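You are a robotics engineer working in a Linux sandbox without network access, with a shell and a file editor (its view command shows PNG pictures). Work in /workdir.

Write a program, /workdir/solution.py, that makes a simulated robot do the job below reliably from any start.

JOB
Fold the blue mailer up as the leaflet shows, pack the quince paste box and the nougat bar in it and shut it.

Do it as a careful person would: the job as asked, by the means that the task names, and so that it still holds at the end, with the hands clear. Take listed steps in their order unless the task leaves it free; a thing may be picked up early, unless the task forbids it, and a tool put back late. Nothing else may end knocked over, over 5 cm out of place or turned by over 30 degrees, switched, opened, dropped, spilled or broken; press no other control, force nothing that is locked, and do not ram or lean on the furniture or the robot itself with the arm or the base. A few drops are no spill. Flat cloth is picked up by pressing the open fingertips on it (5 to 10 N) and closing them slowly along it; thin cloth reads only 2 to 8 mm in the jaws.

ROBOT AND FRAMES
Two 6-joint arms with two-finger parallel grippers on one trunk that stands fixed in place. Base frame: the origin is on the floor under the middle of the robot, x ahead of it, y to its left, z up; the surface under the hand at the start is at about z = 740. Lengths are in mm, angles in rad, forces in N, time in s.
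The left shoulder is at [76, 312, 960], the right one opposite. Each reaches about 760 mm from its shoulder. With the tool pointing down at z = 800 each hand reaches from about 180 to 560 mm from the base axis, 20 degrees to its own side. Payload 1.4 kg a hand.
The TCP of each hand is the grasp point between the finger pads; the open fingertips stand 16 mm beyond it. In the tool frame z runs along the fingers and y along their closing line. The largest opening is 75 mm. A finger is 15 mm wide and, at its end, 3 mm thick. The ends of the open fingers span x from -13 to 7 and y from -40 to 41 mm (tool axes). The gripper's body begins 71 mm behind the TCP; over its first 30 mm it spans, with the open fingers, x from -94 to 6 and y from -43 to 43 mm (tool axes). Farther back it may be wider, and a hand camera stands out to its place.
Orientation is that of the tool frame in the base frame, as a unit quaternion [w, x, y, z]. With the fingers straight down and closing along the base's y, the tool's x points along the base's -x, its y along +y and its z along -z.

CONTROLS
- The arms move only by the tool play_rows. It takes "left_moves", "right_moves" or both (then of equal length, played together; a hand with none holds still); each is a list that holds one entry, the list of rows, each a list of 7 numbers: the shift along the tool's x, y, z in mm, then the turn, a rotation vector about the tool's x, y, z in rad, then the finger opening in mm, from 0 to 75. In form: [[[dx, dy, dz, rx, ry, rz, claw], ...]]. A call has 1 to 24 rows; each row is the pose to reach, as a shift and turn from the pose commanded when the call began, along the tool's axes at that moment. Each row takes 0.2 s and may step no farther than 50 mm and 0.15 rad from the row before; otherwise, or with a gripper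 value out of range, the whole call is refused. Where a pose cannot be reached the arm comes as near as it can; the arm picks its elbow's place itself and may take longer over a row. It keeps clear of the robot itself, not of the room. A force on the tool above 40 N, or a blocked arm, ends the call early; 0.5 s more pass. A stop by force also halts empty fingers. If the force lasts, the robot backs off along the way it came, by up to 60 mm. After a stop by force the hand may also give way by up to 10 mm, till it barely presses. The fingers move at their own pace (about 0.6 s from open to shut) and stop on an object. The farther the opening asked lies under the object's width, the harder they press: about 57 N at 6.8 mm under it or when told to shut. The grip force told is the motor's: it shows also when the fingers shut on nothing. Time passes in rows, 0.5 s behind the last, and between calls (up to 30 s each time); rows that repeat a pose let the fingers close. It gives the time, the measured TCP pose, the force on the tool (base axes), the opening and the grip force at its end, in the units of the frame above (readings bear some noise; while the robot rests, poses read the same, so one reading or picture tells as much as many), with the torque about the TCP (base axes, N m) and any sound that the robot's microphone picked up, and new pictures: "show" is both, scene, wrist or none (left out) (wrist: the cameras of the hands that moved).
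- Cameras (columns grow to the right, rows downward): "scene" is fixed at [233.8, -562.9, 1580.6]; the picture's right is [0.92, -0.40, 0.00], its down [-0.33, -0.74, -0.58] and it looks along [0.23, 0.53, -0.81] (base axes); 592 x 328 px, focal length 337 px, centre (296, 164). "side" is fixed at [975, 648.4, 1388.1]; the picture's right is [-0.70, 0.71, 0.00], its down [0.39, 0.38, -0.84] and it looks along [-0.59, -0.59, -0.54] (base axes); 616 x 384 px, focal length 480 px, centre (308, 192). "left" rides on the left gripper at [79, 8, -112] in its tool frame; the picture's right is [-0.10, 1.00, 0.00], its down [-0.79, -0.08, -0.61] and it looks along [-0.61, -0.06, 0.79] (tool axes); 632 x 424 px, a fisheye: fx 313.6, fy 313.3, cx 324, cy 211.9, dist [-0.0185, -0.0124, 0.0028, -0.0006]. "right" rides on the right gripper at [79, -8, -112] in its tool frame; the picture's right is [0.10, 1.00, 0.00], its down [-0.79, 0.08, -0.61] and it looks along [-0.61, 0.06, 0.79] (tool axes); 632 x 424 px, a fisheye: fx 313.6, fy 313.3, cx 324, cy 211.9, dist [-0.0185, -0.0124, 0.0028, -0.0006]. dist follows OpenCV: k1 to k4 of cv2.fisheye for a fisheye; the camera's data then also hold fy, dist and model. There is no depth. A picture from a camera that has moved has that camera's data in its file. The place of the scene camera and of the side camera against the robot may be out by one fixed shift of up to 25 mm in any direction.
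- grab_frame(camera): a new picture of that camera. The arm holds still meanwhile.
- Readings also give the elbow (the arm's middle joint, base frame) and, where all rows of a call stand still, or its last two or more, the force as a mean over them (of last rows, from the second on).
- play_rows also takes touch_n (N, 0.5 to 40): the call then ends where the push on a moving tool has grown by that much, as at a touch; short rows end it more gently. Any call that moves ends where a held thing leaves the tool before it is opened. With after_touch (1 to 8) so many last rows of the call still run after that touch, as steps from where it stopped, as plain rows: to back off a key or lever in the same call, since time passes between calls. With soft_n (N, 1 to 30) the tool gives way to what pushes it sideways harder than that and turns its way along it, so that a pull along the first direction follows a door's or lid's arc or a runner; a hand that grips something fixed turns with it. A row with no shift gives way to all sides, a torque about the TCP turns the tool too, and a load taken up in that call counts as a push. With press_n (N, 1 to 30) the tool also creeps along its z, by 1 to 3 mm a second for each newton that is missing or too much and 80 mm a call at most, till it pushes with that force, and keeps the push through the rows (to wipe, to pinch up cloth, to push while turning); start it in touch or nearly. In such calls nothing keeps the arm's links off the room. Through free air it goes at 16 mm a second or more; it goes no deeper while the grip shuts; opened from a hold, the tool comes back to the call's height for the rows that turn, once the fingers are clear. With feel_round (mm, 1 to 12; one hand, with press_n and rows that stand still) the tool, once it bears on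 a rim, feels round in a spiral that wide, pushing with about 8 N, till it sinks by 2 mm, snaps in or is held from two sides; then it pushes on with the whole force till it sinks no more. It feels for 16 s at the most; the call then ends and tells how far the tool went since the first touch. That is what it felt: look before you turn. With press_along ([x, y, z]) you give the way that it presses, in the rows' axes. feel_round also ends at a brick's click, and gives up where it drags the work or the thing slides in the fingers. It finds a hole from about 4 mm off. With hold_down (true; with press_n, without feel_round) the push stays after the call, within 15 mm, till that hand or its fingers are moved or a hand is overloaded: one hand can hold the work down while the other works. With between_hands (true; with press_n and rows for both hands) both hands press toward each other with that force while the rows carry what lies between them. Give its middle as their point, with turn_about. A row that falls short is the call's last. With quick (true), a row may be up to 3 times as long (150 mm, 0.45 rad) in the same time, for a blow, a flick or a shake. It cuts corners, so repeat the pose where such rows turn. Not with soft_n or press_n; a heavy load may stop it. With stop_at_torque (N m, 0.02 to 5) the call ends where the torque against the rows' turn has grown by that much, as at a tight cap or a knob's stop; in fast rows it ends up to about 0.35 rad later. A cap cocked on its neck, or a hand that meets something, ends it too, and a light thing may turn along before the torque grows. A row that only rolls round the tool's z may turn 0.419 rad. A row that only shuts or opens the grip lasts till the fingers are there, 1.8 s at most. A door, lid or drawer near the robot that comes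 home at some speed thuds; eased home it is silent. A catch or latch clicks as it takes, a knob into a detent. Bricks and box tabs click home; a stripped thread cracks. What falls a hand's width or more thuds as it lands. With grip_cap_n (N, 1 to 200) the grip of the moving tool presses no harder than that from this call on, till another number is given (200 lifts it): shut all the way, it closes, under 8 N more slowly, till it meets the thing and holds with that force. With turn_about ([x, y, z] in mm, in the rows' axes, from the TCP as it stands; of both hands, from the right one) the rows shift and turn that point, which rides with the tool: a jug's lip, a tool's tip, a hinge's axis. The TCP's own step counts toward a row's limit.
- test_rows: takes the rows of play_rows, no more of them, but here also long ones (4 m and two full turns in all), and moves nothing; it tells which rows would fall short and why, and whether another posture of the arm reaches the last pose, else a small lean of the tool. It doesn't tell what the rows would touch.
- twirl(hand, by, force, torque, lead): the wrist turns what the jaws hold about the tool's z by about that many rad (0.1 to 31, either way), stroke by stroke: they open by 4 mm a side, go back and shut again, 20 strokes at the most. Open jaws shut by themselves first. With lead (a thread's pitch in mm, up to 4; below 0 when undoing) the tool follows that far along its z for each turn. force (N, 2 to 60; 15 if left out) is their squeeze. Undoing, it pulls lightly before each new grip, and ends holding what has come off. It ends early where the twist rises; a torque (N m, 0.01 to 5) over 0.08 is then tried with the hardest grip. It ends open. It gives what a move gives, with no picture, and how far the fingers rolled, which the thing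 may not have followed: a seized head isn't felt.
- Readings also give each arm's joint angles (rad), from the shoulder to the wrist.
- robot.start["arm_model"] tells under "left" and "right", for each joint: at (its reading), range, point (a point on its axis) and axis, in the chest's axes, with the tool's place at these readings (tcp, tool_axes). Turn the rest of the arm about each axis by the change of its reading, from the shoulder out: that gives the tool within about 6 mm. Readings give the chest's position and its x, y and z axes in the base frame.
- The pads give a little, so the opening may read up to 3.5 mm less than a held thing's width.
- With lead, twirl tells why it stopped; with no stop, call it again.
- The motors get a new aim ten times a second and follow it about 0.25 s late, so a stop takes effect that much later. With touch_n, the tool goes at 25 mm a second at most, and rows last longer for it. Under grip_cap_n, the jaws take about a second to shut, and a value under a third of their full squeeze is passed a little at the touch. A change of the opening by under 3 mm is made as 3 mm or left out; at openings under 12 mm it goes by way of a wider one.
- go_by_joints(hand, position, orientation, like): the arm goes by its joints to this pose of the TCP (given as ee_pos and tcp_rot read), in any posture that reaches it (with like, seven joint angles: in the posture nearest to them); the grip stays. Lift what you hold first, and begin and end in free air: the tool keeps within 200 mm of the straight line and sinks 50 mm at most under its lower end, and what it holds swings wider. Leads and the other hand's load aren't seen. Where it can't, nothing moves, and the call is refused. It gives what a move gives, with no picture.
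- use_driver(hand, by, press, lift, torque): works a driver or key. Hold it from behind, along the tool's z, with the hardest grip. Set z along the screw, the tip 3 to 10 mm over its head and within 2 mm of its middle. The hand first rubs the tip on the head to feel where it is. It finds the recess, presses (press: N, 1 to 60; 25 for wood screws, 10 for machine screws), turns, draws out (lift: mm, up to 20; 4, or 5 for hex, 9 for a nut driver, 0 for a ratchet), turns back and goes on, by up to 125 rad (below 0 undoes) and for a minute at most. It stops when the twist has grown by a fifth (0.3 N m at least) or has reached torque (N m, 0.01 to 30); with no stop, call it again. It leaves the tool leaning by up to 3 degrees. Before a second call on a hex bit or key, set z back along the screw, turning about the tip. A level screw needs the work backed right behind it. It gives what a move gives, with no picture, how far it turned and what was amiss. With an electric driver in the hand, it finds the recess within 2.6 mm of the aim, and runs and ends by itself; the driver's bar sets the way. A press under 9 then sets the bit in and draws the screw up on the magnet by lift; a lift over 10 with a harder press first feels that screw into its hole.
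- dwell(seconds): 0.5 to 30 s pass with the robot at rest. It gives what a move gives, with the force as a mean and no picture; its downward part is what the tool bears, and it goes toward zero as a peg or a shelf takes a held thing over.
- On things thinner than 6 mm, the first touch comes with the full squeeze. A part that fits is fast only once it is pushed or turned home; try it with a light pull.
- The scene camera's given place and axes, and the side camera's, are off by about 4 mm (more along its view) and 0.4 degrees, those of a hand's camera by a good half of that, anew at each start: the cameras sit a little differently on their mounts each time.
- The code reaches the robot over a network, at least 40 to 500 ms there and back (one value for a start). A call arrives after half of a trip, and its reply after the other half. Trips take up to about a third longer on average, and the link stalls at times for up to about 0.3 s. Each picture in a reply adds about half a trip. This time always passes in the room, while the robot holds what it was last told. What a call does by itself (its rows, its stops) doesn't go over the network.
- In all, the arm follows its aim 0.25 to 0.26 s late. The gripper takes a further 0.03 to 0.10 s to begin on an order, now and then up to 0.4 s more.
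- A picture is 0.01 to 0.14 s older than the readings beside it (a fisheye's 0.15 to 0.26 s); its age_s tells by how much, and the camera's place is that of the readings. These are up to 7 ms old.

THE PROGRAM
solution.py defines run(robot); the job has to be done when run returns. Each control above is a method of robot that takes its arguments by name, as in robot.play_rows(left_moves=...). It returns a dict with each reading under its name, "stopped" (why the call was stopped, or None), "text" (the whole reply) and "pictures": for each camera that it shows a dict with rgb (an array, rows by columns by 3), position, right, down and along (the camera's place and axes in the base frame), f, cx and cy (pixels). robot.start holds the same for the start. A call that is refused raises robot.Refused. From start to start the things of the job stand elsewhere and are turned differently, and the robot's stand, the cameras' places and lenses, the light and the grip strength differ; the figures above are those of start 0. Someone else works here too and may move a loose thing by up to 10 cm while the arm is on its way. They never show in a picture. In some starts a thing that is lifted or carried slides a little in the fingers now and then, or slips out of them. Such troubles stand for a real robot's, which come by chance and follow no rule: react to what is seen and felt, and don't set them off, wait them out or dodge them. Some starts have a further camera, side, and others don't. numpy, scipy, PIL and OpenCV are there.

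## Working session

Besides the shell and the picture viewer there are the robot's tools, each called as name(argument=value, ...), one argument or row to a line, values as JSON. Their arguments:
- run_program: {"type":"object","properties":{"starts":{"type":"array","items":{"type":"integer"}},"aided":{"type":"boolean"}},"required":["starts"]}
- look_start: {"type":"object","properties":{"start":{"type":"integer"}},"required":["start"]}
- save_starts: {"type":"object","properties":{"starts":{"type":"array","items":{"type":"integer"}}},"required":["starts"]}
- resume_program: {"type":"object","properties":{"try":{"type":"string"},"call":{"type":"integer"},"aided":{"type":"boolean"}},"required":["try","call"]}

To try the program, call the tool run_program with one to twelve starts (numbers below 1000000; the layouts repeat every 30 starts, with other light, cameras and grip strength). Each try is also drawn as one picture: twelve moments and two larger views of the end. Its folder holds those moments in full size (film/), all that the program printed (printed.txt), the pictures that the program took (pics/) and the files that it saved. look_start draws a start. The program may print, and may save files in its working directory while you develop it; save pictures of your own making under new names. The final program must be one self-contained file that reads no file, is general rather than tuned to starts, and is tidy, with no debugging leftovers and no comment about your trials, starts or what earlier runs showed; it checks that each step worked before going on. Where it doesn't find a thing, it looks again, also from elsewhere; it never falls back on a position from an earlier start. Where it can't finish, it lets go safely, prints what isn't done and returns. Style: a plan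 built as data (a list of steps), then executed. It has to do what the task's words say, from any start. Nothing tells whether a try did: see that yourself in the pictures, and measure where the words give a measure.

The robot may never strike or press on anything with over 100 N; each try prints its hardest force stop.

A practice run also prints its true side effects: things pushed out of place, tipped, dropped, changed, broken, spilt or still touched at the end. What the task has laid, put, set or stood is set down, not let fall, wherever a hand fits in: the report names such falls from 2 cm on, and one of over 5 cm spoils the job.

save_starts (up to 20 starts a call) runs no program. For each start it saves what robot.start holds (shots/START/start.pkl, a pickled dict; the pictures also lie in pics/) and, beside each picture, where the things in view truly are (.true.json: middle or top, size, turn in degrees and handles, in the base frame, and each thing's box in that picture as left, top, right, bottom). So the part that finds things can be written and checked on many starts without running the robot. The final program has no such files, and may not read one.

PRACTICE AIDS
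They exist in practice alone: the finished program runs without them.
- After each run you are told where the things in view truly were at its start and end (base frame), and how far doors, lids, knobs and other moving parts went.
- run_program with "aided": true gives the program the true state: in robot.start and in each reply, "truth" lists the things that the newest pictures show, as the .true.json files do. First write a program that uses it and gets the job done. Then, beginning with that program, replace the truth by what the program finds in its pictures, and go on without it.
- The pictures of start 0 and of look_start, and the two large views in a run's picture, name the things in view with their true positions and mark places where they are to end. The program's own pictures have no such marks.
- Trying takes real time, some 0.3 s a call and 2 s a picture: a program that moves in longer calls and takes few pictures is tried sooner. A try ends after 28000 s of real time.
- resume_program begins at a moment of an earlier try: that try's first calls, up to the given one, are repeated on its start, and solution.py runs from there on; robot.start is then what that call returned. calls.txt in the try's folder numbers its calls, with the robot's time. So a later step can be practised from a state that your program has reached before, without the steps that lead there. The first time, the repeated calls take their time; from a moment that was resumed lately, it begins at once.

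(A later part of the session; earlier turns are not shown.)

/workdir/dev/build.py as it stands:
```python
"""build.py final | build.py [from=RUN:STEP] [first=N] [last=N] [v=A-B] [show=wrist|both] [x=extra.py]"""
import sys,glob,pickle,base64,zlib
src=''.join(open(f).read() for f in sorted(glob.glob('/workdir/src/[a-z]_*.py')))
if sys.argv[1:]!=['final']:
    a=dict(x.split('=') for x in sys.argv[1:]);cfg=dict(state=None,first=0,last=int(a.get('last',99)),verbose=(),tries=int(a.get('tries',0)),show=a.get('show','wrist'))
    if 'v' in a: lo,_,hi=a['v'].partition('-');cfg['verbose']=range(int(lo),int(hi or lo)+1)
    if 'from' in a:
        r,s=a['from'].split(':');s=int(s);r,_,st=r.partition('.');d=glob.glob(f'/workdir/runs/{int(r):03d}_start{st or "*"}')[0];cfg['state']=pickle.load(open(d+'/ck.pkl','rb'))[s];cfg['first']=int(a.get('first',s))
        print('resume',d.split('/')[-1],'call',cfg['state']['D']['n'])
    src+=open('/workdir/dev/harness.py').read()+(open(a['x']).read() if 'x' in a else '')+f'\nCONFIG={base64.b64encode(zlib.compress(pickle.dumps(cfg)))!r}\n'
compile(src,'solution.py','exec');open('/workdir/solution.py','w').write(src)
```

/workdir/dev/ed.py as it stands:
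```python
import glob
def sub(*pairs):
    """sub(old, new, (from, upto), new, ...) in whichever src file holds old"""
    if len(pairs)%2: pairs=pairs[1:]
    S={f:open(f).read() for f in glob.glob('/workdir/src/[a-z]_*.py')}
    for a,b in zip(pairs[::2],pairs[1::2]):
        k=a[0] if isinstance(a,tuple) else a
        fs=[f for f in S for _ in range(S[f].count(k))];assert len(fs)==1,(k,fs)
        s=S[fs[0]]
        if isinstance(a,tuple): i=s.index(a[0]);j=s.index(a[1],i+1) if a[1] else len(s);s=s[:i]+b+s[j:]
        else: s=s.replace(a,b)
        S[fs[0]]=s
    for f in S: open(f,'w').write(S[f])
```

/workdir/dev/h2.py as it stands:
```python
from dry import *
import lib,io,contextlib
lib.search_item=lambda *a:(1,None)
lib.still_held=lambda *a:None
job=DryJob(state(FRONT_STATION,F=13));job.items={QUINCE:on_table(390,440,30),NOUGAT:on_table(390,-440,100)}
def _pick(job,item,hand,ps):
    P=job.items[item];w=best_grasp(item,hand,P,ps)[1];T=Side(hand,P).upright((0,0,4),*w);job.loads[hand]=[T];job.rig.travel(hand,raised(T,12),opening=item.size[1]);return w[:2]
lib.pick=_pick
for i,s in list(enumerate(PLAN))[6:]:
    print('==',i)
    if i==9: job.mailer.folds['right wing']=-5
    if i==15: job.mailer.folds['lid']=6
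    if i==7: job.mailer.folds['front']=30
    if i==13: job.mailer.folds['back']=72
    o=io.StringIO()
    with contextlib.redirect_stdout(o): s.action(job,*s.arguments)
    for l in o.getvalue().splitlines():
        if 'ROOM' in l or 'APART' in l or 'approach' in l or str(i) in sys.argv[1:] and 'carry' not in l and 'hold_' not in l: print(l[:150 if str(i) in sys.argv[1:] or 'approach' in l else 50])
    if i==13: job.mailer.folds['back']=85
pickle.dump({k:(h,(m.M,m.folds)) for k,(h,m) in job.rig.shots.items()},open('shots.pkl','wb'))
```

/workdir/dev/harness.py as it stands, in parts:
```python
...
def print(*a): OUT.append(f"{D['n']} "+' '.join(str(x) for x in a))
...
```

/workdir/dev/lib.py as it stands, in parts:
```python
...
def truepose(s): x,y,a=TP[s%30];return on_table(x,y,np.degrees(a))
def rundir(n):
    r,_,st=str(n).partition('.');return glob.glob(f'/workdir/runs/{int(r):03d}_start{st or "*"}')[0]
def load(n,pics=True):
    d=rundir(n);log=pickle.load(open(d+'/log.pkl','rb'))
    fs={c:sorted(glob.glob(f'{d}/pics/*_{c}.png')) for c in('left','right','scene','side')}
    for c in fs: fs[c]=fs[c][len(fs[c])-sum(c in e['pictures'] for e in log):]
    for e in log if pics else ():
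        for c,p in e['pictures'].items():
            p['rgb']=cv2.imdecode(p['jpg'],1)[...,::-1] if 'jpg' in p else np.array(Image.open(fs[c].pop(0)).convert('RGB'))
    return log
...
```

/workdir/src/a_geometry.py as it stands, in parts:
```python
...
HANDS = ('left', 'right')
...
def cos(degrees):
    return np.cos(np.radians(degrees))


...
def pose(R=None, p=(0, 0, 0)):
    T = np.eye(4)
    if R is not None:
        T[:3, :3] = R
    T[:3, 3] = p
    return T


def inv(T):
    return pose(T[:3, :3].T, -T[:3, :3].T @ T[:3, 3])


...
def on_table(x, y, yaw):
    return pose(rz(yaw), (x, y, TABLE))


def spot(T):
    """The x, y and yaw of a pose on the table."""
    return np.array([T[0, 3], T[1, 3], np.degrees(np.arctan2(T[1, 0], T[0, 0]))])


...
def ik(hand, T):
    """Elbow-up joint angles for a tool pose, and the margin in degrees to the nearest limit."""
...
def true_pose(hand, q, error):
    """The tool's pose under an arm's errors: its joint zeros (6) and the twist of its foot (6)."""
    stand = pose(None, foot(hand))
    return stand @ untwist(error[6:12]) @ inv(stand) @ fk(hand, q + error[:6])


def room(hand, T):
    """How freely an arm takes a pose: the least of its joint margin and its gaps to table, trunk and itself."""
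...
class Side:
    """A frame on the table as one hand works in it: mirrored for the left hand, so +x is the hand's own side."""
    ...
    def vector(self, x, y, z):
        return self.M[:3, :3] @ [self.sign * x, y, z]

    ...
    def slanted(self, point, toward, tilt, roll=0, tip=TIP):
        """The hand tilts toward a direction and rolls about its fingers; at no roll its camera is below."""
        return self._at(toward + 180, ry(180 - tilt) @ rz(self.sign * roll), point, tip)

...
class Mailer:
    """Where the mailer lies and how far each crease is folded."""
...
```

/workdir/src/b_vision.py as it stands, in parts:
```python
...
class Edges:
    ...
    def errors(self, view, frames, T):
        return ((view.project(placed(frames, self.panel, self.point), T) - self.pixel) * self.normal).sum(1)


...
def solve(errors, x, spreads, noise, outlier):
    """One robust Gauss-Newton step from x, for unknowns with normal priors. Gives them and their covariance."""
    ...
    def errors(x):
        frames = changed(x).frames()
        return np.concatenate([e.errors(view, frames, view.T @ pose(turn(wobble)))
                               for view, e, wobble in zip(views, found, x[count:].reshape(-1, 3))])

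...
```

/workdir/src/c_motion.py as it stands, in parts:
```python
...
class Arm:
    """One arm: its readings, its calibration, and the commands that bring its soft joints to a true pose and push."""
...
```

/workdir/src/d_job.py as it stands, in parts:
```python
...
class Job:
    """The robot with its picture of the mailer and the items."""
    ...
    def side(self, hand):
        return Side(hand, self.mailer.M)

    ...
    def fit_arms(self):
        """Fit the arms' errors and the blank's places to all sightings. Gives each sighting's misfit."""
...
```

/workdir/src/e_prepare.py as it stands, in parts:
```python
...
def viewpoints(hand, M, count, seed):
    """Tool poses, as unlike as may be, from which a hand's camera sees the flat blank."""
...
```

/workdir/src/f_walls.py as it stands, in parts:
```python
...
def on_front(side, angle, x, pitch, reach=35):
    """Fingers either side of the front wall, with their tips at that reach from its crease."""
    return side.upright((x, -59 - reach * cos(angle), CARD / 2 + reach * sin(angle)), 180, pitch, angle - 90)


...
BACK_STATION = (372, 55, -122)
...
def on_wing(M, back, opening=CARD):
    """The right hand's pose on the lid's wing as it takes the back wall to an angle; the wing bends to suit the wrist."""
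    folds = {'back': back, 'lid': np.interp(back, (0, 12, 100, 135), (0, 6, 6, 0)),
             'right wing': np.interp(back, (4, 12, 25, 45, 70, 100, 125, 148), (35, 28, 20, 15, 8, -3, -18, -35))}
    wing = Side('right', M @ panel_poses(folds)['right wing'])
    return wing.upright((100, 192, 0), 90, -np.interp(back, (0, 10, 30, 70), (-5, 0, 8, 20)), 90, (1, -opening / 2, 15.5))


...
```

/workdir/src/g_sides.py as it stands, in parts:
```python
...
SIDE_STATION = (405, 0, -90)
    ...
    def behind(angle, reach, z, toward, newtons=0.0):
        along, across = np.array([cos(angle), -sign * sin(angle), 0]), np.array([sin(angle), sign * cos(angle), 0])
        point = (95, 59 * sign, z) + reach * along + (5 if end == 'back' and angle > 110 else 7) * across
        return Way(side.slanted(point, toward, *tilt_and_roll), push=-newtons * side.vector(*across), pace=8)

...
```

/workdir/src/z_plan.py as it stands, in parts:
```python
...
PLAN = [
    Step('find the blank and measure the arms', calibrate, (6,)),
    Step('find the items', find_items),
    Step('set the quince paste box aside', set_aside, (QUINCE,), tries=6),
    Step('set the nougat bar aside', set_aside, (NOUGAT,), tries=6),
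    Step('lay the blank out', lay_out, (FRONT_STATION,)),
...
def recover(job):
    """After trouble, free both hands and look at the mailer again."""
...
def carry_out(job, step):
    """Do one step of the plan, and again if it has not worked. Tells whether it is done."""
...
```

```bash
cd /workdir/dev; cat > e1.py <<'E'
from ed import sub
sub('''        x = np.zeros(len(spreads))
        for outlier in (100, 10, 3):
            x = solve(errors, x, spreads, 1, outlier)[0]
        misfits = np.linalg.norm(errors(x).reshape(-1, 6), axis=1)
''','''        x, trust = np.zeros(len(spreads)), 1
        for outlier in (100, 10, 3, 3, 3):
            x = solve(lambda x: trust * errors(x), x, spreads, 1, outlier)[0]
            misfits = np.linalg.norm(errors(x).reshape(-1, 6), axis=1)
            trust = np.repeat(1 / np.hypot(1, (misfits / 8) ** 2), 6)
''',
'ARM_SPREADS = np.r_[np.radians([2] * 6), [8] * 3, np.radians([1] * 3), [2] * 3, np.radians([0.25] * 3)]',
'ARM_SPREADS = np.r_[np.radians([1.5, 0.8, 0.8, 3, 2, 2.5]), [5] * 3, np.radians([0.6] * 3), [2.5] * 3, np.radians([0.25] * 3)]',
'''        if distance < 450 and sight @ (-0.36, 0, 0.93) > cos(20) * distance and room(hand, T) > 12:
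''','''        in_view = distance < 450 and sight @ (-0.36, 0, 0.93) > cos(20) * distance
        if in_view and room(hand, T) > 12 and ik(hand, T)[0][2] > LEAST_ELBOW_BEND:
''',
'MIDDLE = pose(None, (0, 60, 0))\n','MIDDLE = pose(None, (0, 60, 0))\nLEAST_ELBOW_BEND = 1.1\n',
'''    entry = behind(now - 22, 42, *path[0][2:])
''','''    entry = behind(now - 22, 42, *path[0][2:])
    margin = 4 * job.attempt + (6 + 45 * cos(job.mailer.folds['back']) if end == 'back' else 0)
    entry.T = pose(None, side.vector(0, sign * margin * (now < 20), 0)) @ entry.T
''',
'shift = pose(None, (55, 20, 0))','shift = pose(None, (62, 22, 0))',
('def run(robot):',None),'''def run(robot):
    job = Job(robot)
    for number, step in enumerate(PLAN):
        if not carry_out(job, step):
            recover(job)
            print('Not done: ' + '; '.join(step.name for step in PLAN[number:]))
            return
''',
'''        except Trouble as trouble:
            print(f'{step.name}: {trouble}')''','''        except (Trouble, ValueError) as trouble:
            print(f'{step.name}: {trouble}')''',
'''        except Trouble as trouble:
            print(f'letting go''','''        except (Trouble, ValueError) as trouble:
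            print(f'letting go''')
E
python3 e1.py; cat > l9.py <<'E'
from lib import *
import lib
for s in range(30):
    o=[]
    for h in HANDS:
        try: V=viewpoints(h,truepose(s),6,0);o.append(np.degrees(np.ptp([ik(h,T)[0] for T in V],axis=0)).round())
        except Trouble: o.append('NONE')
    if any(isinstance(x,str) or x.min()<25 for x in o): print(s,*o)
for r in '65.78 62.71 65.79 65.80 65.82 65.84 65.85 65.86 65.87 62.66 62.68'.split():
    ck=pickle.load(open(rundir(r)+'/ck.pkl','rb'))[6];job=Job.__new__(Job);job.__dict__.update(ck['job']);job.mailer=Mailer(*job.mailer[1:]);job.arms={}
    for h in HANDS: a=job.arms[h]=Arm.__new__(Arm);a.__dict__.update(ck['arms'][h])
    old={h:a.error for h,a in job.arms.items()};M0=job.mailer.M;m=job.fit_arms();G=M0@inv(job.mailer.M);o=[]
    for h in HANDS:
        sd=Side(h,on_table(*SIDE_STATION))
        for T in(on_front(sd,89,50,33),sd.slanted((126,88,21),0,55,85)):
            q=ik(h,T)[0];o.append(((G@true_pose(h,q,job.arms[h].error))[:3,3]-true_pose(h,q,old[h])[:3,3]))
    print(r,f'{np.median(m):.1f} {np.sort(m)[-5:]}',*o)
E
python3 l9.py; python3 h2.py 9 11 | head -60
```

```text
65.78 2.9 [ 5.1 21.4 24.5 25.  45.4] [ 2.  -1.9 -3.1] [ 2.1 -2.9 -3.2] [-0.  -0.1 -0. ] [-0.  -0.1 -0. ]
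62.71 3.1 [ 5.   5.1  6.  12.6 29.4] [ 0.3 -0.  -0.3] [ 0.6 -0.6 -0.1] [ 0.  -0.   0.1] [-0.  -0.1  0. ]
65.79 2.8 [ 4.   4.1  4.8  5.1 10.1] [-0. -0. -0.] [-0.  0. -0.] [ 0.1  0.  -0. ] [ 0.1 -0.  -0.1]
65.80 2.4 [3.2 3.3 3.4 3.8 4.5] [-0.   0.   0.1] [-0.   0.1  0. ] [-0.  -0.   0.1] [-0. -0.  0.]
65.82 2.4 [3.3 3.4 3.6 3.9 5.6] [0. 0. 0.] [-0.  0. -0.] [-0. -0.  0.] [-0. -0. -0.]
65.84 2.1 [2.7 2.8 2.9 3.2 4.5] [-0.  0.  0.] [-0.  0. -0.] [0. 0. 0.] [-0. -0. -0.]
65.85 2.4 [3.1 3.1 3.5 4.1 7.3] [-0.  0.  0.] [-0.  0.  0.] [ 0.1  0.  -0.1] [ 0.   0.  -0.1]
65.86 2.6 [3.5 4.  4.2 4.4 4.8] [-0.   0.   0.1] [-0.  0.  0.] [-0. -0.  0.] [-0. -0.  0.]
65.87 2.4 [4.3 4.5 4.6 5.  5.7] [0. 0. 0.] [ 0.  0. -0.] [ 0.  -0.   0.1] [-0.  -0.1  0. ]
62.66 2.5 [3.6 3.7 3.7 4.  4.3] [0. 0. 0.] [-0.   0.1 -0. ] [-0.1 -0.   0.1] [-0.  -0.   0.1]
62.68 2.7 [3.6 3.7 3.7 3.8 5.1] [-0.   0.   0.1] [-0.  0.  0.] [-0.  0. -0.] [ 0.  0. -0.]
== 6
== 7
== 8
50 fold_back:239 ROOM(3, 'r', 3)  of4
60 fold_back:248 ROOM(7, 'r', 0)  of15
== 9
66 approach:36 ROOM(1, 'l', 12)  of14
67 hold_front:49 ROOM(2, 'l', 0)  of7
68 hold_front:51 ROOM(6, 'l', 0)  l:F/tip-31@0 of7
69 carry:73 ROOM(6, 'l', 0)  l:F/tip-31@4 of15
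73 fold_ear:56   r:rbe/tip-13@2 of3
74 fold_ear:56   r:rbe/tip-14@1 of3
75 fold_ear:56   r:rbe/fin-5@0 of3
76 fold_ear:56   r:rbe/fin0@0 of3
77 fold_ear:56   r:rbe/fin8@0 of2
78 fold_ear:56   r:rfe/body11@2 of3
79 fold_ear:56   r:base/tip10@1 r:rfe/body-1@1 r:rbe/fin9@1 of2
80 fold_ear:56   r:base/tip8@1 r:rfe/body1@0 r:rbe/fin2@1 r:B/fin11@1 of2
81 fold_ear:56   r:base/tip8@0 r:B/fin11@0 r:rfe/body4@0 r:rbe/fin2@0 of1
82 fold_ear:59   r:base/tip8@0 r:B/fin11@0 r:rfe/body-1@2 r:rbe/fin-26@3 of10
83 let_go:25   r:rbe/tip9@0 of3
84 let_go:27   r:rbe/tip9@0 of9
== 10
95 fold_ear:56  APART50 of2
96 fold_ear:56  APART41 of2
97 fold_ear:56  APART41 of1
98 fold_ear:59  APART41 r:rfe/fin-24@3 of8
== 11
103 let_go:25   l:F/tip-31@0 of5
104 let_go:27   l:F/fin10@3 of9
113 fold_ear:56   l:lbe/tip-13@2 of3
114 fold_ear:56   l:lbe/tip-14@1 of3
115 fold_ear:56   l:lbe/fin-5@0 of3
116 fold_ear:56   l:lbe/fin0@0 of3
117 fold_ear:56   l:lbe/fin8@0 of2
118 fold_ear:56   l:lfe/body11@2 of3
119 fold_ear:56   l:base/tip10@1 l:lfe/body-1@1 l:lbe/fin9@1 of2
120 fold_ear:56   l:base/tip8@1 l:lfe/body1@0 l:lbe/fin2@1 l:B/fin11@1 of2
121 fold_ear:56   l:base/tip8@0 l:B/fin11@0 l:lfe/body4@0 l:lbe/fin2@0 of1
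122 fold_ear:59   l:base/tip8@0 l:B/fin11@0 l:lfe/body-1@2 l:lbe/fin-26@0 of10
123 let_go:25   l:lbe/tip9@0 of3
124 let_go:27   l:lbe/tip9@0 of9
== 12
135 fold_ear:56  APART50 of2
136 fold_ear:56  APART41 l:lW/w411@1 of2
137 fold_ear:56  APART41 l:lW/w411@0 of1
138 fold_ear:59  APART41 l:lfe/fin-24@3 l:lW/w411@
== 13
158 fold_side:97  APART46 l:lfe/fin6@2 l:lbe/fin8@
159 fold_side:97  APART46 l:lfe/fin6@3 l:lbe/fin7@
160 fold_side:101  APART50 l:base/tip11@0 l:lfe/fi
== 14
== 15
202 let_go:28 ROOM(3, 'r', 6)  of8
203 let_go:29 ROOM(5, 'r', 0)  of13
== 16
217 let_go:28 ROOM(3, 'l', 6)  of8
218 let_go:29 ROOM(5, 'l', 0)  of13
== 17
237 fold_wing:72  APART50 of4
```

```bash
cd /workdir/dev; cat > l9.py <<'E'
from lib import *
for r in '65.78 62.71 65.79 65.80 65.82 65.84 65.85 65.86 65.87 62.66 62.68'.split():
    ck=pickle.load(open(rundir(r)+'/ck.pkl','rb'))[9];M=ck['job']['mailer'][1]
    o=[]
    for d in((0,0,0),(7,2,0),(7,-8,0),(12,-4,0)):
        sd=Side('left',pose(None,d)@M);T=on_front(sd,89,80,33,90);o.append((round(room('left',T)),round(room('left',on_front(sd,89,50,33)))))
    print(r,spot(M),o,np.degrees(ik('left',T)[0]).round())
for d in((55,20),(62,22),(62,12),(67,16)):
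    M=pose(None,(*d,0))@on_table(*BACK_STATION)@pose(None,(0,-15,0));print(d,[round(room('right',on_wing(M,a))) for a in(92,120,140,148)])
E
python3 l9.py
```

```text
65.78 [ 383.   123.  -103.9] [(17, 24), (17, 23), (19, 26), (18, 24)] [ -5.  17. 118.  50. 123. 100.]
62.71 [ 397.1  126.8 -105.4] [(14, 20), (13, 20), (16, 22), (15, 21)] [ -4.  21. 112.  53. 122. 103.]
65.79 [ 396.2   89.5 -111.9] [(13, 19), (13, 19), (15, 21), (14, 20)] [-10.  25. 106.  55. 122. 104.]
65.80 [ 399.1   90.2 -113. ] [(12, 18), (11, 17), (13, 19), (12, 18)] [-10.  27. 104.  57. 122. 106.]
65.82 [ 400.1  112.1 -109.1] [(12, 18), (12, 18), (14, 20), (13, 19)] [ -6.  24. 108.  55. 122. 105.]
65.84 [ 388.   123.6 -102.9] [(18, 25), (18, 24), (20, 27), (19, 26)] [ -5.  17. 117.  49. 123.  99.]
65.85 [ 388.6  125.9 -103.9] [(16, 23), (16, 22), (18, 25), (17, 23)] [ -5.  18. 116.  51. 123. 101.]
65.86 [ 401.1   86.8 -115. ] [(10, 15), (9, 15), (11, 17), (10, 16)] [-10.  28. 102.  59. 122. 108.]
65.87 [ 395.5  124.7 -106.2] [(13, 20), (13, 19), (15, 21), (14, 20)] [ -5.  21. 112.  53. 122. 104.]
62.66 [ 396.5  124.7 -105.2] [(15, 21), (14, 21), (16, 23), (15, 22)] [ -5.  21. 113.  52. 123. 103.]
62.68 [ 389.   128.9 -105.3] [(14, 20), (13, 20), (15, 22), (14, 21)] [ -4.  19. 115.  52. 122. 103.]
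(55, 20) [28, 24, 14, -1]
(62, 22) [29, 26, 18, 3]
(62, 12) [28, 24, 18, 3]
(67, 16) [30, 26, 21, 6]
```

```bash
cd /workdir/dev; python3 - <<'E'
from ed import sub
sub('shift = pose(None, (62, 22, 0))','shift = pose(None, (67, 16, 0))')
E
python3 build.py; cp -r ../src ../src_066
```

```text
(no output)
```

run_program(
  starts=[78,88,89,115,117,91,92,94,95,102],
  aided=true,
)

```text
start 78: the program ran to its end; ended at 1572 s after 858 calls; force stops 0; side effects: none; picture: runs/066_start78/film.png
truly, at the start (base frame, mm): blue mailer middle [434.0, -27.0, 741.0], turned -138.0 degrees; quince paste box middle [481.0, 300.0, 749.0], turned 3.0 degrees; blue mailer inside top [436.0, -30.0, 743.0], turned -138.0 degrees; nougat bar middle [400.0, -316.0, 748.0], turned 111.0 degrees; blue mailer right wall top middle [311.0, -137.0, 741.0], turned to 0.0 degrees (shut 90.0, open 0.0); blue mailer right inner wall middle [285.0, -160.0, 741.0], turned to 0.0 degrees (shut 90.0, open 0.0); blue mailer right outer wall middle [337.0, -114.0, 741.0], turned to -0.0 degrees (shut 90.0, open 0.0); blue mailer right front ear middle [284.0, -42.0, 741.0], turned to -0.0 degrees (shut 90.0, open 0.0); blue mailer right back ear middle [403.0, -175.0, 741.0], turned to 0.0 degrees (shut 90.0, open 0.0); blue mailer right lid wing middle [472.0, -235.0, 741.0], turned to 0.0 degrees (shut 90.0, open 0.0); blue mailer front wall middle [373.0, 40.0, 741.0], turned to 0.0 degrees (shut 90.0, open 0.0); blue mailer back wall middle [494.0, -95.0, 741.0], turned to -0.0 degrees (shut 90.0, open 0.0); blue mailer lid middle [553.0, -161.0, 741.0], turned to -0.0 degrees (shut 90.0, open 0.0); blue mailer left outer wall middle [531.0, 59.0,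 741.0], turned to -0.0 degrees (shut 90.0, open 0.0); blue mailer left front ear middle [464.0, 120.0, 741.0], turned to -0.0 degrees (shut 90.0, open 0.0); blue mailer left back ear middle [583.0, -13.0, 741.0], turned to 0.0 degrees (shut 90.0, open 0.0)
truly, at the end (base frame, mm): blue mailer middle [465.0, 1.0, 741.0], turned -46.0 degrees; quince paste box middle [459.0, 20.0, 752.0], turned -46.0 degrees; blue mailer inside top [468.0, 3.0, 743.0], turned -46.0 degrees; nougat bar middle [483.0, -3.0, 770.0], turned -47.0 degrees; blue mailer left wall top middle [399.0, 69.0, 805.0], turned to 81.6 degrees (shut 90.0, open 0.0); blue mailer left back ear middle [422.0, 91.0, 771.0], turned to 89.5 degrees (shut 90.0, open 0.0); blue mailer left outer wall middle [397.0, 72.0, 773.0], turned to 89.6 degrees (shut 90.0, open 0.0); blue mailer left inner wall middle [402.0, 66.0, 775.0], turned to 97.7 degrees (shut 90.0, open 0.0); blue mailer left lid wing middle [408.0, 61.0, 779.0], turned to 98.5 degrees (shut 90.0, open 0.0); blue mailer left front ear middle [375.0, 46.0, 772.0], turned to 89.5 degrees (shut 90.0, open 0.0); blue mailer lid middle [465.0, 1.0, 802.0], turned to 91.2 degrees (shut 90.0, open 0.0); blue mailer right front ear middle [507.0, -91.0, 772.0], turned to 89.5 degrees (shut 90.0, open 0.0); blue mailer back wall middle [507.0, 41.0, 773.0], turned to 91.1 degrees (shut 90.0, open 0.0); blue mailer front wall middle [422.0, -41.0, 773.0], turned to 89.3 degrees (shut 90.0, open 0.0); blue mailer right wall top middle [531.0, -68.0, 805.0], turned to 80.6 degrees (shut 90.0, open 0.0); blue mailer tuck flap middle [425.0, -38.0, 772.0], turned to 88.4 degrees (shut 90.0, open 0.0)
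truly, parts that move: blue mailer right wall top turns from 90 (shut) to 0 (open) degrees: 0 at the start, 0 to 98.6 on the way, 80.6 at the end; blue mailer right inner wall turns from 90 (shut) to 0 (open) degrees: 0 at the start, 0 to 105.6 on the way, 98.7 at the end; blue mailer right outer wall turns from 90 (shut) to 0 (open) degrees: -0 at the start, -0 to 90.4 on the way, 89.6 at the end; blue mailer right front ear turns from 90 (shut) to 0 (open) degrees: -0 at the start, -27.2 to 157.9 on the way, 89.5 at the end; blue mailer right back ear turns from 90 (shut) to 0 (open) degrees: 0 at the start, -23.2 to 151 on the way, 89.5 at the end; blue mailer right lid wing turns from 90 (shut) to 0 (open) degrees: 0 at the start, -31.6 to 154.1 on the way, 91.8 at the end; blue mailer front wall turns from 90 (shut) to 0 (open) degrees: 0 at the start, 0 to 147.6 on the way, 89.3 at the end; blue mailer back wall turns from 90 (shut) to 0 (open) degrees: -0 at the start, -0 to 145.9 on the way, 91.1 at the end

start 88: the program ran to its end; ended at 1629 s after 834 calls; force stops 0; side effects: none; picture: runs/066_start88/film.png
truly, at the start (base frame, mm): blue mailer middle [383.0, 80.0, 741.0], turned -141.0 degrees; quince paste box middle [335.0, 350.0, 749.0], turned 175.0 degrees; blue mailer inside top [385.0, 77.0, 743.0], turned -141.0 degrees; nougat bar middle [236.0, -208.0, 748.0], turned 151.0 degrees; blue mailer right back ear middle [345.0, -66.0, 741.0], turned to 0.0 degrees (shut 90.0, open 0.0); blue mailer right wall top middle [255.0, -24.0, 741.0], turned to 0.0 degrees (shut 90.0, open 0.0); blue mailer right outer wall middle [282.0, -2.0, 741.0], turned to -0.0 degrees (shut 90.0, open 0.0); blue mailer right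 inner wall middle [228.0, -46.0, 741.0], turned to 0.0 degrees (shut 90.0, open 0.0); blue mailer right lid wing middle [411.0, -129.0, 741.0], turned to 0.0 degrees (shut 90.0, open 0.0); blue mailer back wall middle [440.0, 10.0, 741.0], turned to -0.0 degrees (shut 90.0, open 0.0); blue mailer right front ear middle [232.0, 73.0, 741.0], turned to -0.0 degrees (shut 90.0, open 0.0); blue mailer lid middle [496.0, -59.0, 741.0], turned to -0.0 degrees (shut 90.0, open 0.0); blue mailer front wall middle [326.0, 150.0, 741.0], turned to 0.0 degrees (shut 90.0, open 0.0); blue mailer tuck flap middle [550.0, -125.0, 741.0], turned to -0.0 degrees (shut 90.0, open 0.0); blue mailer left back ear middle [533.0, 88.0, 741.0], turned to 0.0 degrees (shut 90.0, open 0.0); blue mailer left lid wing middle [582.0, 10.0, 741.0], turned to 0.0 degrees (shut 90.0, open 0.0)
truly, at the end (base frame, mm): blue mailer middle [448.0, 6.0, 741.0], turned -52.0 degrees; blue mailer inside top [451.0, 8.0, 743.0], turned -52.0 degrees; nougat bar middle [453.0, 1.0, 770.0], turned -54.0 degrees; blue mailer left wall top middle [389.0, 80.0, 805.0], turned to 81.8 degrees (shut 90.0, open 0.0); blue mailer left back ear middle [414.0, 100.0, 771.0], turned to 89.5 degrees (shut 90.0, open 0.0); blue mailer left outer wall middle [387.0, 83.0, 773.0], turned to 89.6 degrees (shut 90.0, open 0.0); blue mailer left lid wing middle [395.0, 74.0, 779.0], turned to 92.3 degrees (shut 90.0, open 0.0); blue mailer left inner wall middle [391.0, 77.0, 774.0], turned to 97.5 degrees (shut 90.0, open 0.0); blue mailer right front ear middle [481.0, -90.0, 772.0], turned to 89.5 degrees (shut 90.0, open 0.0); blue mailer right wall top middle [507.0, -69.0, 805.0], turned to 80.9 degrees (shut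 90.0, open 0.0); blue mailer front wall middle [401.0, -31.0, 773.0], turned to 89.3 degrees (shut 90.0, open 0.0); blue mailer tuck flap middle [404.0, -29.0, 772.0], turned to 88.2 degrees (shut 90.0, open 0.0); blue mailer lid middle [448.0, 6.0, 802.0], turned to 91.4 degrees (shut 90.0, open 0.0); blue mailer right lid wing middle [503.0, -63.0, 779.0], turned to 89.1 degrees (shut 90.0, open 0.0); blue mailer right outer wall middle [509.0, -72.0, 773.0], turned to 89.6 degrees (shut 90.0, open 0.0); blue mailer right inner wall middle [504.0, -66.0, 775.0], turned to 98.4 degrees (shut 90.0, open 0.0)
truly, parts that move: blue mailer right back ear turns from 90 (shut) to 0 (open) degrees: 0 at the start, -21.7 to 155.4 on the way, 89.5 at the end; blue mailer right wall top turns from 90 (shut) to 0 (open) degrees: 0 at the start, 0 to 99.6 on the way, 80.9 at the end; blue mailer right outer wall turns from 90 (shut) to 0 (open) degrees: -0 at the start, -0 to 90.4 on the way, 89.6 at the end; blue mailer right inner wall turns from 90 (shut) to 0 (open) degrees: 0 at the start, 0 to 103.9 on the way, 98.4 at the end; blue mailer right lid wing turns from 90 (shut) to 0 (open) degrees: 0 at the start, -31.1 to 149.4 on the way, 89.1 at the end; blue mailer back wall turns from 90 (shut) to 0 (open) degrees: -0 at the start, -0 to 145.4 on the way, 90.9 at the end; blue mailer right front ear turns from 90 (shut) to 0 (open) degrees: -0 at the start, -28.4 to 156.5 on the way, 89.5 at the end; blue mailer lid turns from 90 (shut) to 0 (open) degrees: -0 at the start, -5.7 to 91.4 on the way, 91.4 at the end

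start 89: the program ran to its end; ended at 1543 s after 841 calls; force stops 0; side effects: none; picture: runs/066_start89/film.png
truly, at the start (base frame, mm): blue mailer middle [403.0, 125.0, 741.0], turned -157.0 degrees; quince paste box middle [447.0, 319.0, 749.0], turned -147.0 degrees; blue mailer inside top [405.0, 122.0, 743.0], turned -157.0 degrees; nougat bar middle [371.0, -337.0, 748.0], turned -73.0 degrees; blue mailer front wall middle [368.0, 208.0, 741.0], turned to 0.0 degrees (shut 90.0, open 0.0); blue mailer left front ear middle [480.0, 255.0, 741.0], turned to -0.0 degrees (shut 90.0, open 0.0); blue mailer right front ear middle [257.0, 159.0, 741.0], turned to -0.0 degrees (shut 90.0, open 0.0); blue mailer left outer wall middle [523.0, 177.0, 741.0], turned to -0.0 degrees (shut 90.0, open 0.0); blue mailer right outer wall middle [284.0, 74.0, 741.0], turned to -0.0 degrees (shut 90.0, open 0.0); blue mailer left wall top middle [555.0, 190.0, 741.0], turned to 0.0 degrees (shut 90.0, open 0.0); blue mailer back wall middle [439.0, 42.0, 741.0], turned to -0.0 degrees (shut 90.0, open 0.0); blue mailer right wall top middle [252.0, 60.0, 741.0], turned to 0.0 degrees (shut 90.0, open 0.0); blue mailer left inner wall middle [586.0, 204.0, 741.0], turned to 0.0 degrees (shut 90.0, open 0.0); blue mailer left back ear middle [550.0, 91.0, 741.0], turned to 0.0 degrees (shut 90.0, open 0.0); blue mailer right inner wall middle [220.0, 47.0, 741.0], turned to 0.0 degrees (shut 90.0, open 0.0); blue mailer right back ear middle [327.0, -5.0, 741.0], turned to 0.0 degrees (shut 90.0, open 0.0)
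truly, at the end (base frame, mm): blue mailer middle [449.0, 6.0, 741.0], turned -52.0 degrees; quince paste box middle [448.0, 18.0, 752.0], turned 128.0 degrees; blue mailer inside top [452.0, 8.0, 743.0], turned -52.0 degrees; nougat bar middle [461.0, 3.0, 770.0], turned 126.0 degrees; blue mailer left wall top middle [390.0, 81.0, 805.0], turned to 81.5 degrees (shut 90.0, open 0.0); blue mailer left back ear middle [416.0, 101.0, 771.0], turned to 89.5 degrees (shut 90.0, open 0.0); blue mailer left outer wall middle [388.0, 83.0, 773.0], turned to 89.6 degrees (shut 90.0, open 0.0); blue mailer left inner wall middle [392.0, 78.0, 775.0], turned to 97.8 degrees (shut 90.0, open 0.0); blue mailer left lid wing middle [397.0, 73.0, 779.0], turned to 94.8 degrees (shut 90.0, open 0.0); blue mailer left front ear middle [364.0, 60.0, 772.0], turned to 89.5 degrees (shut 90.0, open 0.0); blue mailer right front ear middle [482.0, -89.0, 772.0], turned to 89.5 degrees (shut 90.0, open 0.0); blue mailer right wall top middle [508.0, -69.0, 805.0], turned to 80.6 degrees (shut 90.0, open 0.0); blue mailer front wall middle [402.0, -31.0, 773.0], turned to 89.3 degrees (shut 90.0, open 0.0); blue mailer tuck flap middle [405.0, -29.0, 772.0], turned to 88.1 degrees (shut 90.0, open 0.0); blue mailer right lid wing middle [504.0, -62.0, 779.0], turned to 89.1 degrees (shut 90.0, open 0.0); blue mailer lid middle [450.0, 6.0, 802.0], turned to 91.5 degrees (shut 90.0, open 0.0)
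truly, parts that move: blue mailer front wall turns from 90 (shut) to 0 (open) degrees: 0 at the start, 0 to 148.4 on the way, 89.3 at the end; blue mailer left front ear turns from 90 (shut) to 0 (open) degrees: -0 at the start, -27.8 to 157.3 on the way, 89.5 at the end; blue mailer right front ear turns from 90 (shut) to 0 (open) degrees: -0 at the start, -27.8 to 154.1 on the way, 89.5 at the end; blue mailer left outer wall turns from 90 (shut) to 0 (open) degrees: -0 at the start, -0 to 90.4 on the way, 89.6 at the end; blue mailer right outer wall turns from 90 (shut) to 0 (open) degrees: -0 at the start, -0 to 90.4 on the way, 89.6 at the end; blue mailer left wall top turns from 90 (shut) to 0 (open) degrees: 0 at the start, 0 to 99.3 on the way, 81.5 at the end; blue mailer back wall turns from 90 (shut) to 0 (open) degrees: -0 at the start, -0.1 to 145.3 on the way, 90.8 at the end; blue mailer right wall top turns from 90 (shut) to 0 (open) degrees: 0 at the start, 0 to 99.8 on the way, 80.6 at the end

start 115: the program ran to its end; ended at 1479 s after 816 calls; force stops 0; side effects: pk box front is still touched; picture: runs/066_start115/film.png
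truly, at the start (base frame, mm): blue mailer middle [297.0, 87.0, 741.0], turned -68.0 degrees; quince paste box middle [282.0, 394.0, 749.0], turned 164.0 degrees; blue mailer inside top [301.0, 88.0, 743.0], turned -68.0 degrees; nougat bar middle [528.0, -174.0, 748.0], turned -73.0 degrees; blue mailer left wall top middle [235.0, 240.0, 741.0], turned to 0.0 degrees (shut 90.0, open 0.0); blue mailer left inner wall middle [222.0, 271.0, 741.0], turned to 0.0 degrees (shut 90.0, open 0.0); blue mailer left back ear middle [334.0, 233.0, 741.0], turned to 0.0 degrees (shut 90.0, open 0.0); blue mailer left outer wall middle [248.0, 207.0, 741.0], turned to -0.0 degrees (shut 90.0, open 0.0); blue mailer left lid wing middle [422.0, 257.0, 741.0], turned to 0.0 degrees (shut 90.0, open 0.0); blue mailer left front ear middle [169.0, 165.0, 741.0], turned to -0.0 degrees (shut 90.0, open 0.0); blue mailer back wall middle [381.0, 121.0, 741.0], turned to -0.0 degrees (shut 90.0, open 0.0); blue mailer lid middle [463.0, 155.0, 741.0], turned to -0.0 degrees (shut 90.0, open 0.0); blue mailer front wall middle [214.0, 53.0, 741.0], turned to 0.0 degrees (shut 90.0, open 0.0); blue mailer tuck flap middle [542.0, 187.0, 741.0], turned to -0.0 degrees (shut 90.0, open 0.0); blue mailer right back ear middle [426.0, 8.0, 741.0], turned to 0.0 degrees (shut 90.0, open 0.0); blue mailer right lid wing middle [506.0, 53.0, 741.0], turned to 0.0 degrees (shut 90.0, open 0.0)
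truly, at the end (base frame, mm): blue mailer middle [401.0, 11.0, 741.0], turned -88.0 degrees; quince paste box middle [406.0, 24.0, 752.0], turned 92.0 degrees; nougat bar middle [403.0, -2.0, 770.0], turned 94.0 degrees; blue mailer right front ear middle [371.0, -85.0, 772.0], turned to 89.5 degrees (shut 90.0, open 0.0); blue mailer front wall middle [342.0, 9.0, 773.0], turned to 89.2 degrees (shut 90.0, open 0.0); blue mailer right inner wall middle [404.0, -80.0, 775.0], turned to 98.8 degrees (shut 90.0, open 0.0); blue mailer right wall top middle [404.0, -84.0, 805.0], turned to 80.4 degrees (shut 90.0, open 0.0); blue mailer right outer wall middle [404.0, -87.0, 773.0], turned to 89.6 degrees (shut 90.0, open 0.0); blue mailer left wall top middle [398.0, 106.0, 805.0], turned to 82.1 degrees (shut 90.0, open 0.0); blue mailer left lid wing middle [429.0, 98.0, 860.0], turned to 92.7 degrees (shut 90.0, open 0.0); blue mailer back wall middle [460.0, 13.0, 773.0], turned to 89.4 degrees (shut 90.0, open 0.0); blue mailer left inner wall middle [398.0, 102.0, 774.0], turned to 97.2 degrees (shut 90.0, open 0.0); blue mailer left outer wall middle [398.0, 110.0, 773.0], turned to 89.6 degrees (shut 90.0, open 0.0); blue mailer right lid wing middle [461.0, -97.0, 863.0], turned to -5.7 degrees (shut 90.0, open 0.0); blue mailer lid middle [455.0, 13.0, 862.0], turned to 5.6 degrees (shut 90.0, open 0.0); blue mailer left back ear middle [431.0, 107.0, 772.0], turned to 89.5 degrees (shut 90.0, open 0.0)
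truly, parts that move: blue mailer left wall top turns from 90 (shut) to 0 (open) degrees: 0 at the start, 0 to 99.5 on the way, 82.1 at the end; blue mailer left inner wall turns from 90 (shut) to 0 (open) degrees: 0 at the start, 0 to 106.2 on the way, 97.2 at the end; blue mailer left back ear turns from 90 (shut) to 0 (open) degrees: 0 at the start, -22.6 to 156.6 on the way, 89.5 at the end; blue mailer left outer wall turns from 90 (shut) to 0 (open) degrees: -0 at the start, -0 to 90.4 on the way, 89.6 at the end; blue mailer left lid wing turns from 90 (shut) to 0 (open) degrees: 0 at the start, 0 to 155.1 on the way, 92.7 at the end; blue mailer left front ear turns from 90 (shut) to 0 (open) degrees: -0 at the start, -27.8 to 158.4 on the way, 89.5 at the end; blue mailer back wall turns from 90 (shut) to 0 (open) degrees: -0 at the start, -0 to 145.7 on the way, 89.4 at the end; blue mailer lid turns from 90 (shut) to 0 (open) degrees: -0 at the start, -0 to 21.8 on the way, 5.6 at the end

start 117: the program ran to its end; ended at 1682 s after 841 calls; force stops 0; side effects: none; picture: runs/066_start117/film.png
truly, at the start (base frame, mm): blue mailer middle [456.0, 166.0, 741.0], turned -57.0 degrees; quince paste box middle [524.0, 519.0, 749.0], turned -50.0 degrees; blue mailer inside top [459.0, 169.0, 743.0], turned -57.0 degrees; nougat bar middle [654.0, -172.0, 748.0], turned -153.0 degrees; blue mailer left inner wall middle [348.0, 334.0, 741.0], turned to 0.0 degrees (shut 90.0, open 0.0); blue mailer left wall top middle [367.0, 305.0, 741.0], turned to 0.0 degrees (shut 90.0, open 0.0); blue mailer left outer wall middle [385.0, 276.0, 741.0], turned to -0.0 degrees (shut 90.0, open 0.0); blue mailer left front ear middle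 [315.0, 220.0, 741.0], turned to -0.0 degrees (shut 90.0, open 0.0); blue mailer left back ear middle [465.0, 317.0, 741.0], turned to 0.0 degrees (shut 90.0, open 0.0)
truly, at the end (base frame, mm): blue mailer middle [446.0, 17.0, 741.0], turned -50.0 degrees; quince paste box middle [444.0, 29.0, 752.0], turned 126.0 degrees; blue mailer inside top [449.0, 20.0, 743.0], turned -50.0 degrees; nougat bar middle [454.0, 11.0, 770.0], turned -53.0 degrees; blue mailer left wall top middle [385.0, 90.0, 805.0], turned to 81.5 degrees (shut 90.0, open 0.0); blue mailer left back ear middle [410.0, 111.0, 771.0], turned to 89.5 degrees (shut 90.0, open 0.0); blue mailer left outer wall middle [383.0, 93.0, 773.0], turned to 89.6 degrees (shut 90.0, open 0.0); blue mailer left lid wing middle [391.0, 85.0, 779.0], turned to 89.7 degrees (shut 90.0, open 0.0); blue mailer left inner wall middle [387.0, 87.0, 775.0], turned to 97.8 degrees (shut 90.0, open 0.0); blue mailer left front ear middle [359.0, 69.0, 772.0], turned to 89.5 degrees (shut 90.0, open 0.0); blue mailer right front ear middle [481.0, -77.0, 772.0], turned to 89.5 degrees (shut 90.0, open 0.0); blue mailer right wall top middle [507.0, -56.0, 805.0], turned to 81.0 degrees (shut 90.0, open 0.0); blue mailer front wall middle [400.0, -21.0, 773.0], turned to 89.3 degrees (shut 90.0, open 0.0); blue mailer tuck flap middle [403.0, -19.0, 772.0], turned to 88.4 degrees (shut 90.0, open 0.0); blue mailer right lid wing middle [502.0, -49.0, 779.0], turned to 89.1 degrees (shut 90.0, open 0.0); blue mailer lid middle [446.0, 17.0, 802.0], turned to 91.2 degrees (shut 90.0, open 0.0)
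truly, parts that move: blue mailer left inner wall turns from 90 (shut) to 0 (open) degrees: 0 at the start, 0 to 110.8 on the way, 97.8 at the end; blue mailer left wall top turns from 90 (shut) to 0 (open) degrees: 0 at the start, 0 to 99 on the way, 81.5 at the end; blue mailer left outer wall turns from 90 (shut) to 0 (open) degrees: -0 at the start, -0 to 90.5 on the way, 89.6 at the end; blue mailer left front ear turns from 90 (shut) to 0 (open) degrees: -0 at the start, -27.8 to 155.7 on the way, 89.5 at the end; blue mailer left back ear turns from 90 (shut) to 0 (open) degrees: 0 at the start, -23.4 to 161.3 on the way, 89.5 at the end; blue mailer front wall turns from 90 (shut) to 0 (open) degrees: 0 at the start, 0 to 148 on the way, 89.3 at the end; blue mailer back wall turns from 90 (shut) to 0 (open) degrees: -0 at the start, -0.1 to 146 on the way, 91.1 at the end; blue mailer left lid wing turns from 90 (shut) to 0 (open) degrees: 0 at the start, -0.2 to 150.5 on the way, 89.7 at the end

start 91: the program ran to its end; ended at 1508 s after 786 calls; force stops 0; side effects: none; picture: runs/066_start91/film.png
truly, at the start (base frame, mm): blue mailer middle [333.0, -92.0, 741.0], turned 155.0 degrees; quince paste box middle [546.0, 231.0, 749.0], turned 92.0 degrees; blue mailer inside top [331.0, -96.0, 743.0], turned 155.0 degrees; nougat bar middle [397.0, -467.0, 748.0], turned -118.0 degrees; blue mailer left lid wing middle [359.0, -302.0, 741.0], turned to 0.0 degrees (shut 90.0, open 0.0); blue mailer left back ear middle [406.0, -224.0, 741.0], turned to 0.0 degrees (shut 90.0, open 0.0); blue mailer lid middle [259.0, -255.0, 741.0], turned to -0.0 degrees (shut 90.0, open 0.0); blue mailer tuck flap middle [223.0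, -333.0, 741.0], turned to -0.0 degrees (shut 90.0, open 0.0); blue mailer back wall middle [295.0, -175.0, 741.0], turned to -0.0 degrees (shut 90.0, open 0.0); blue mailer left outer wall middle [451.0, -146.0, 741.0], turned to -0.0 degrees (shut 90.0, open 0.0); blue mailer left wall top middle [483.0, -161.0, 741.0], turned to 0.0 degrees (shut 90.0, open 0.0); blue mailer left inner wall middle [514.0, -175.0, 741.0], turned to 0.0 degrees (shut 90.0, open 0.0); blue mailer right lid wing middle [158.0, -210.0, 741.0], turned to 0.0 degrees (shut 90.0, open 0.0); blue mailer right back ear middle [186.0, -123.0, 741.0], turned to 0.0 degrees (shut 90.0, open 0.0); blue mailer left front ear middle [480.0, -61.0, 741.0], turned to -0.0 degrees (shut 90.0, open 0.0); blue mailer front wall middle [371.0, -10.0, 741.0], turned to 0.0 degrees (shut 90.0, open 0.0)
truly, at the end (base frame, mm): blue mailer middle [444.0, 8.0, 741.0], turned -52.0 degrees; quince paste box middle [443.0, 24.0, 752.0], turned -53.0 degrees; blue mailer inside top [447.0, 10.0, 743.0], turned -52.0 degrees; nougat bar middle [453.0, 0.0, 770.0], turned 128.0 degrees; blue mailer left wall top middle [385.0, 83.0, 805.0], turned to 83.6 degrees (shut 90.0, open 0.0); blue mailer left back ear middle [410.0, 102.0, 771.0], turned to 89.5 degrees (shut 90.0, open 0.0); blue mailer left outer wall middle [383.0, 85.0, 773.0], turned to 89.6 degrees (shut 90.0, open 0.0); blue mailer left lid wing middle [391.0, 76.0, 779.0], turned to 92.8 degrees (shut 90.0, open 0.0); blue mailer left inner wall middle [387.0, 80.0, 774.0], turned to 95.7 degrees (shut 90.0, open 0.0); blue mailer left front ear middle [359.0, 62.0, 772.0], turned to 89.5 degrees (shut 90.0, open 0.0); blue mailer right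 front ear middle [476.0, -88.0, 772.0], turned to 89.5 degrees (shut 90.0, open 0.0); blue mailer right wall top middle [502.0, -67.0, 805.0], turned to 81.0 degrees (shut 90.0, open 0.0); blue mailer front wall middle [397.0, -29.0, 773.0], turned to 89.3 degrees (shut 90.0, open 0.0); blue mailer tuck flap middle [399.0, -27.0, 772.0], turned to 88.2 degrees (shut 90.0, open 0.0); blue mailer right lid wing middle [498.0, -61.0, 779.0], turned to 89.7 degrees (shut 90.0, open 0.0); blue mailer lid middle [444.0, 8.0, 802.0], turned to 91.3 degrees (shut 90.0, open 0.0)
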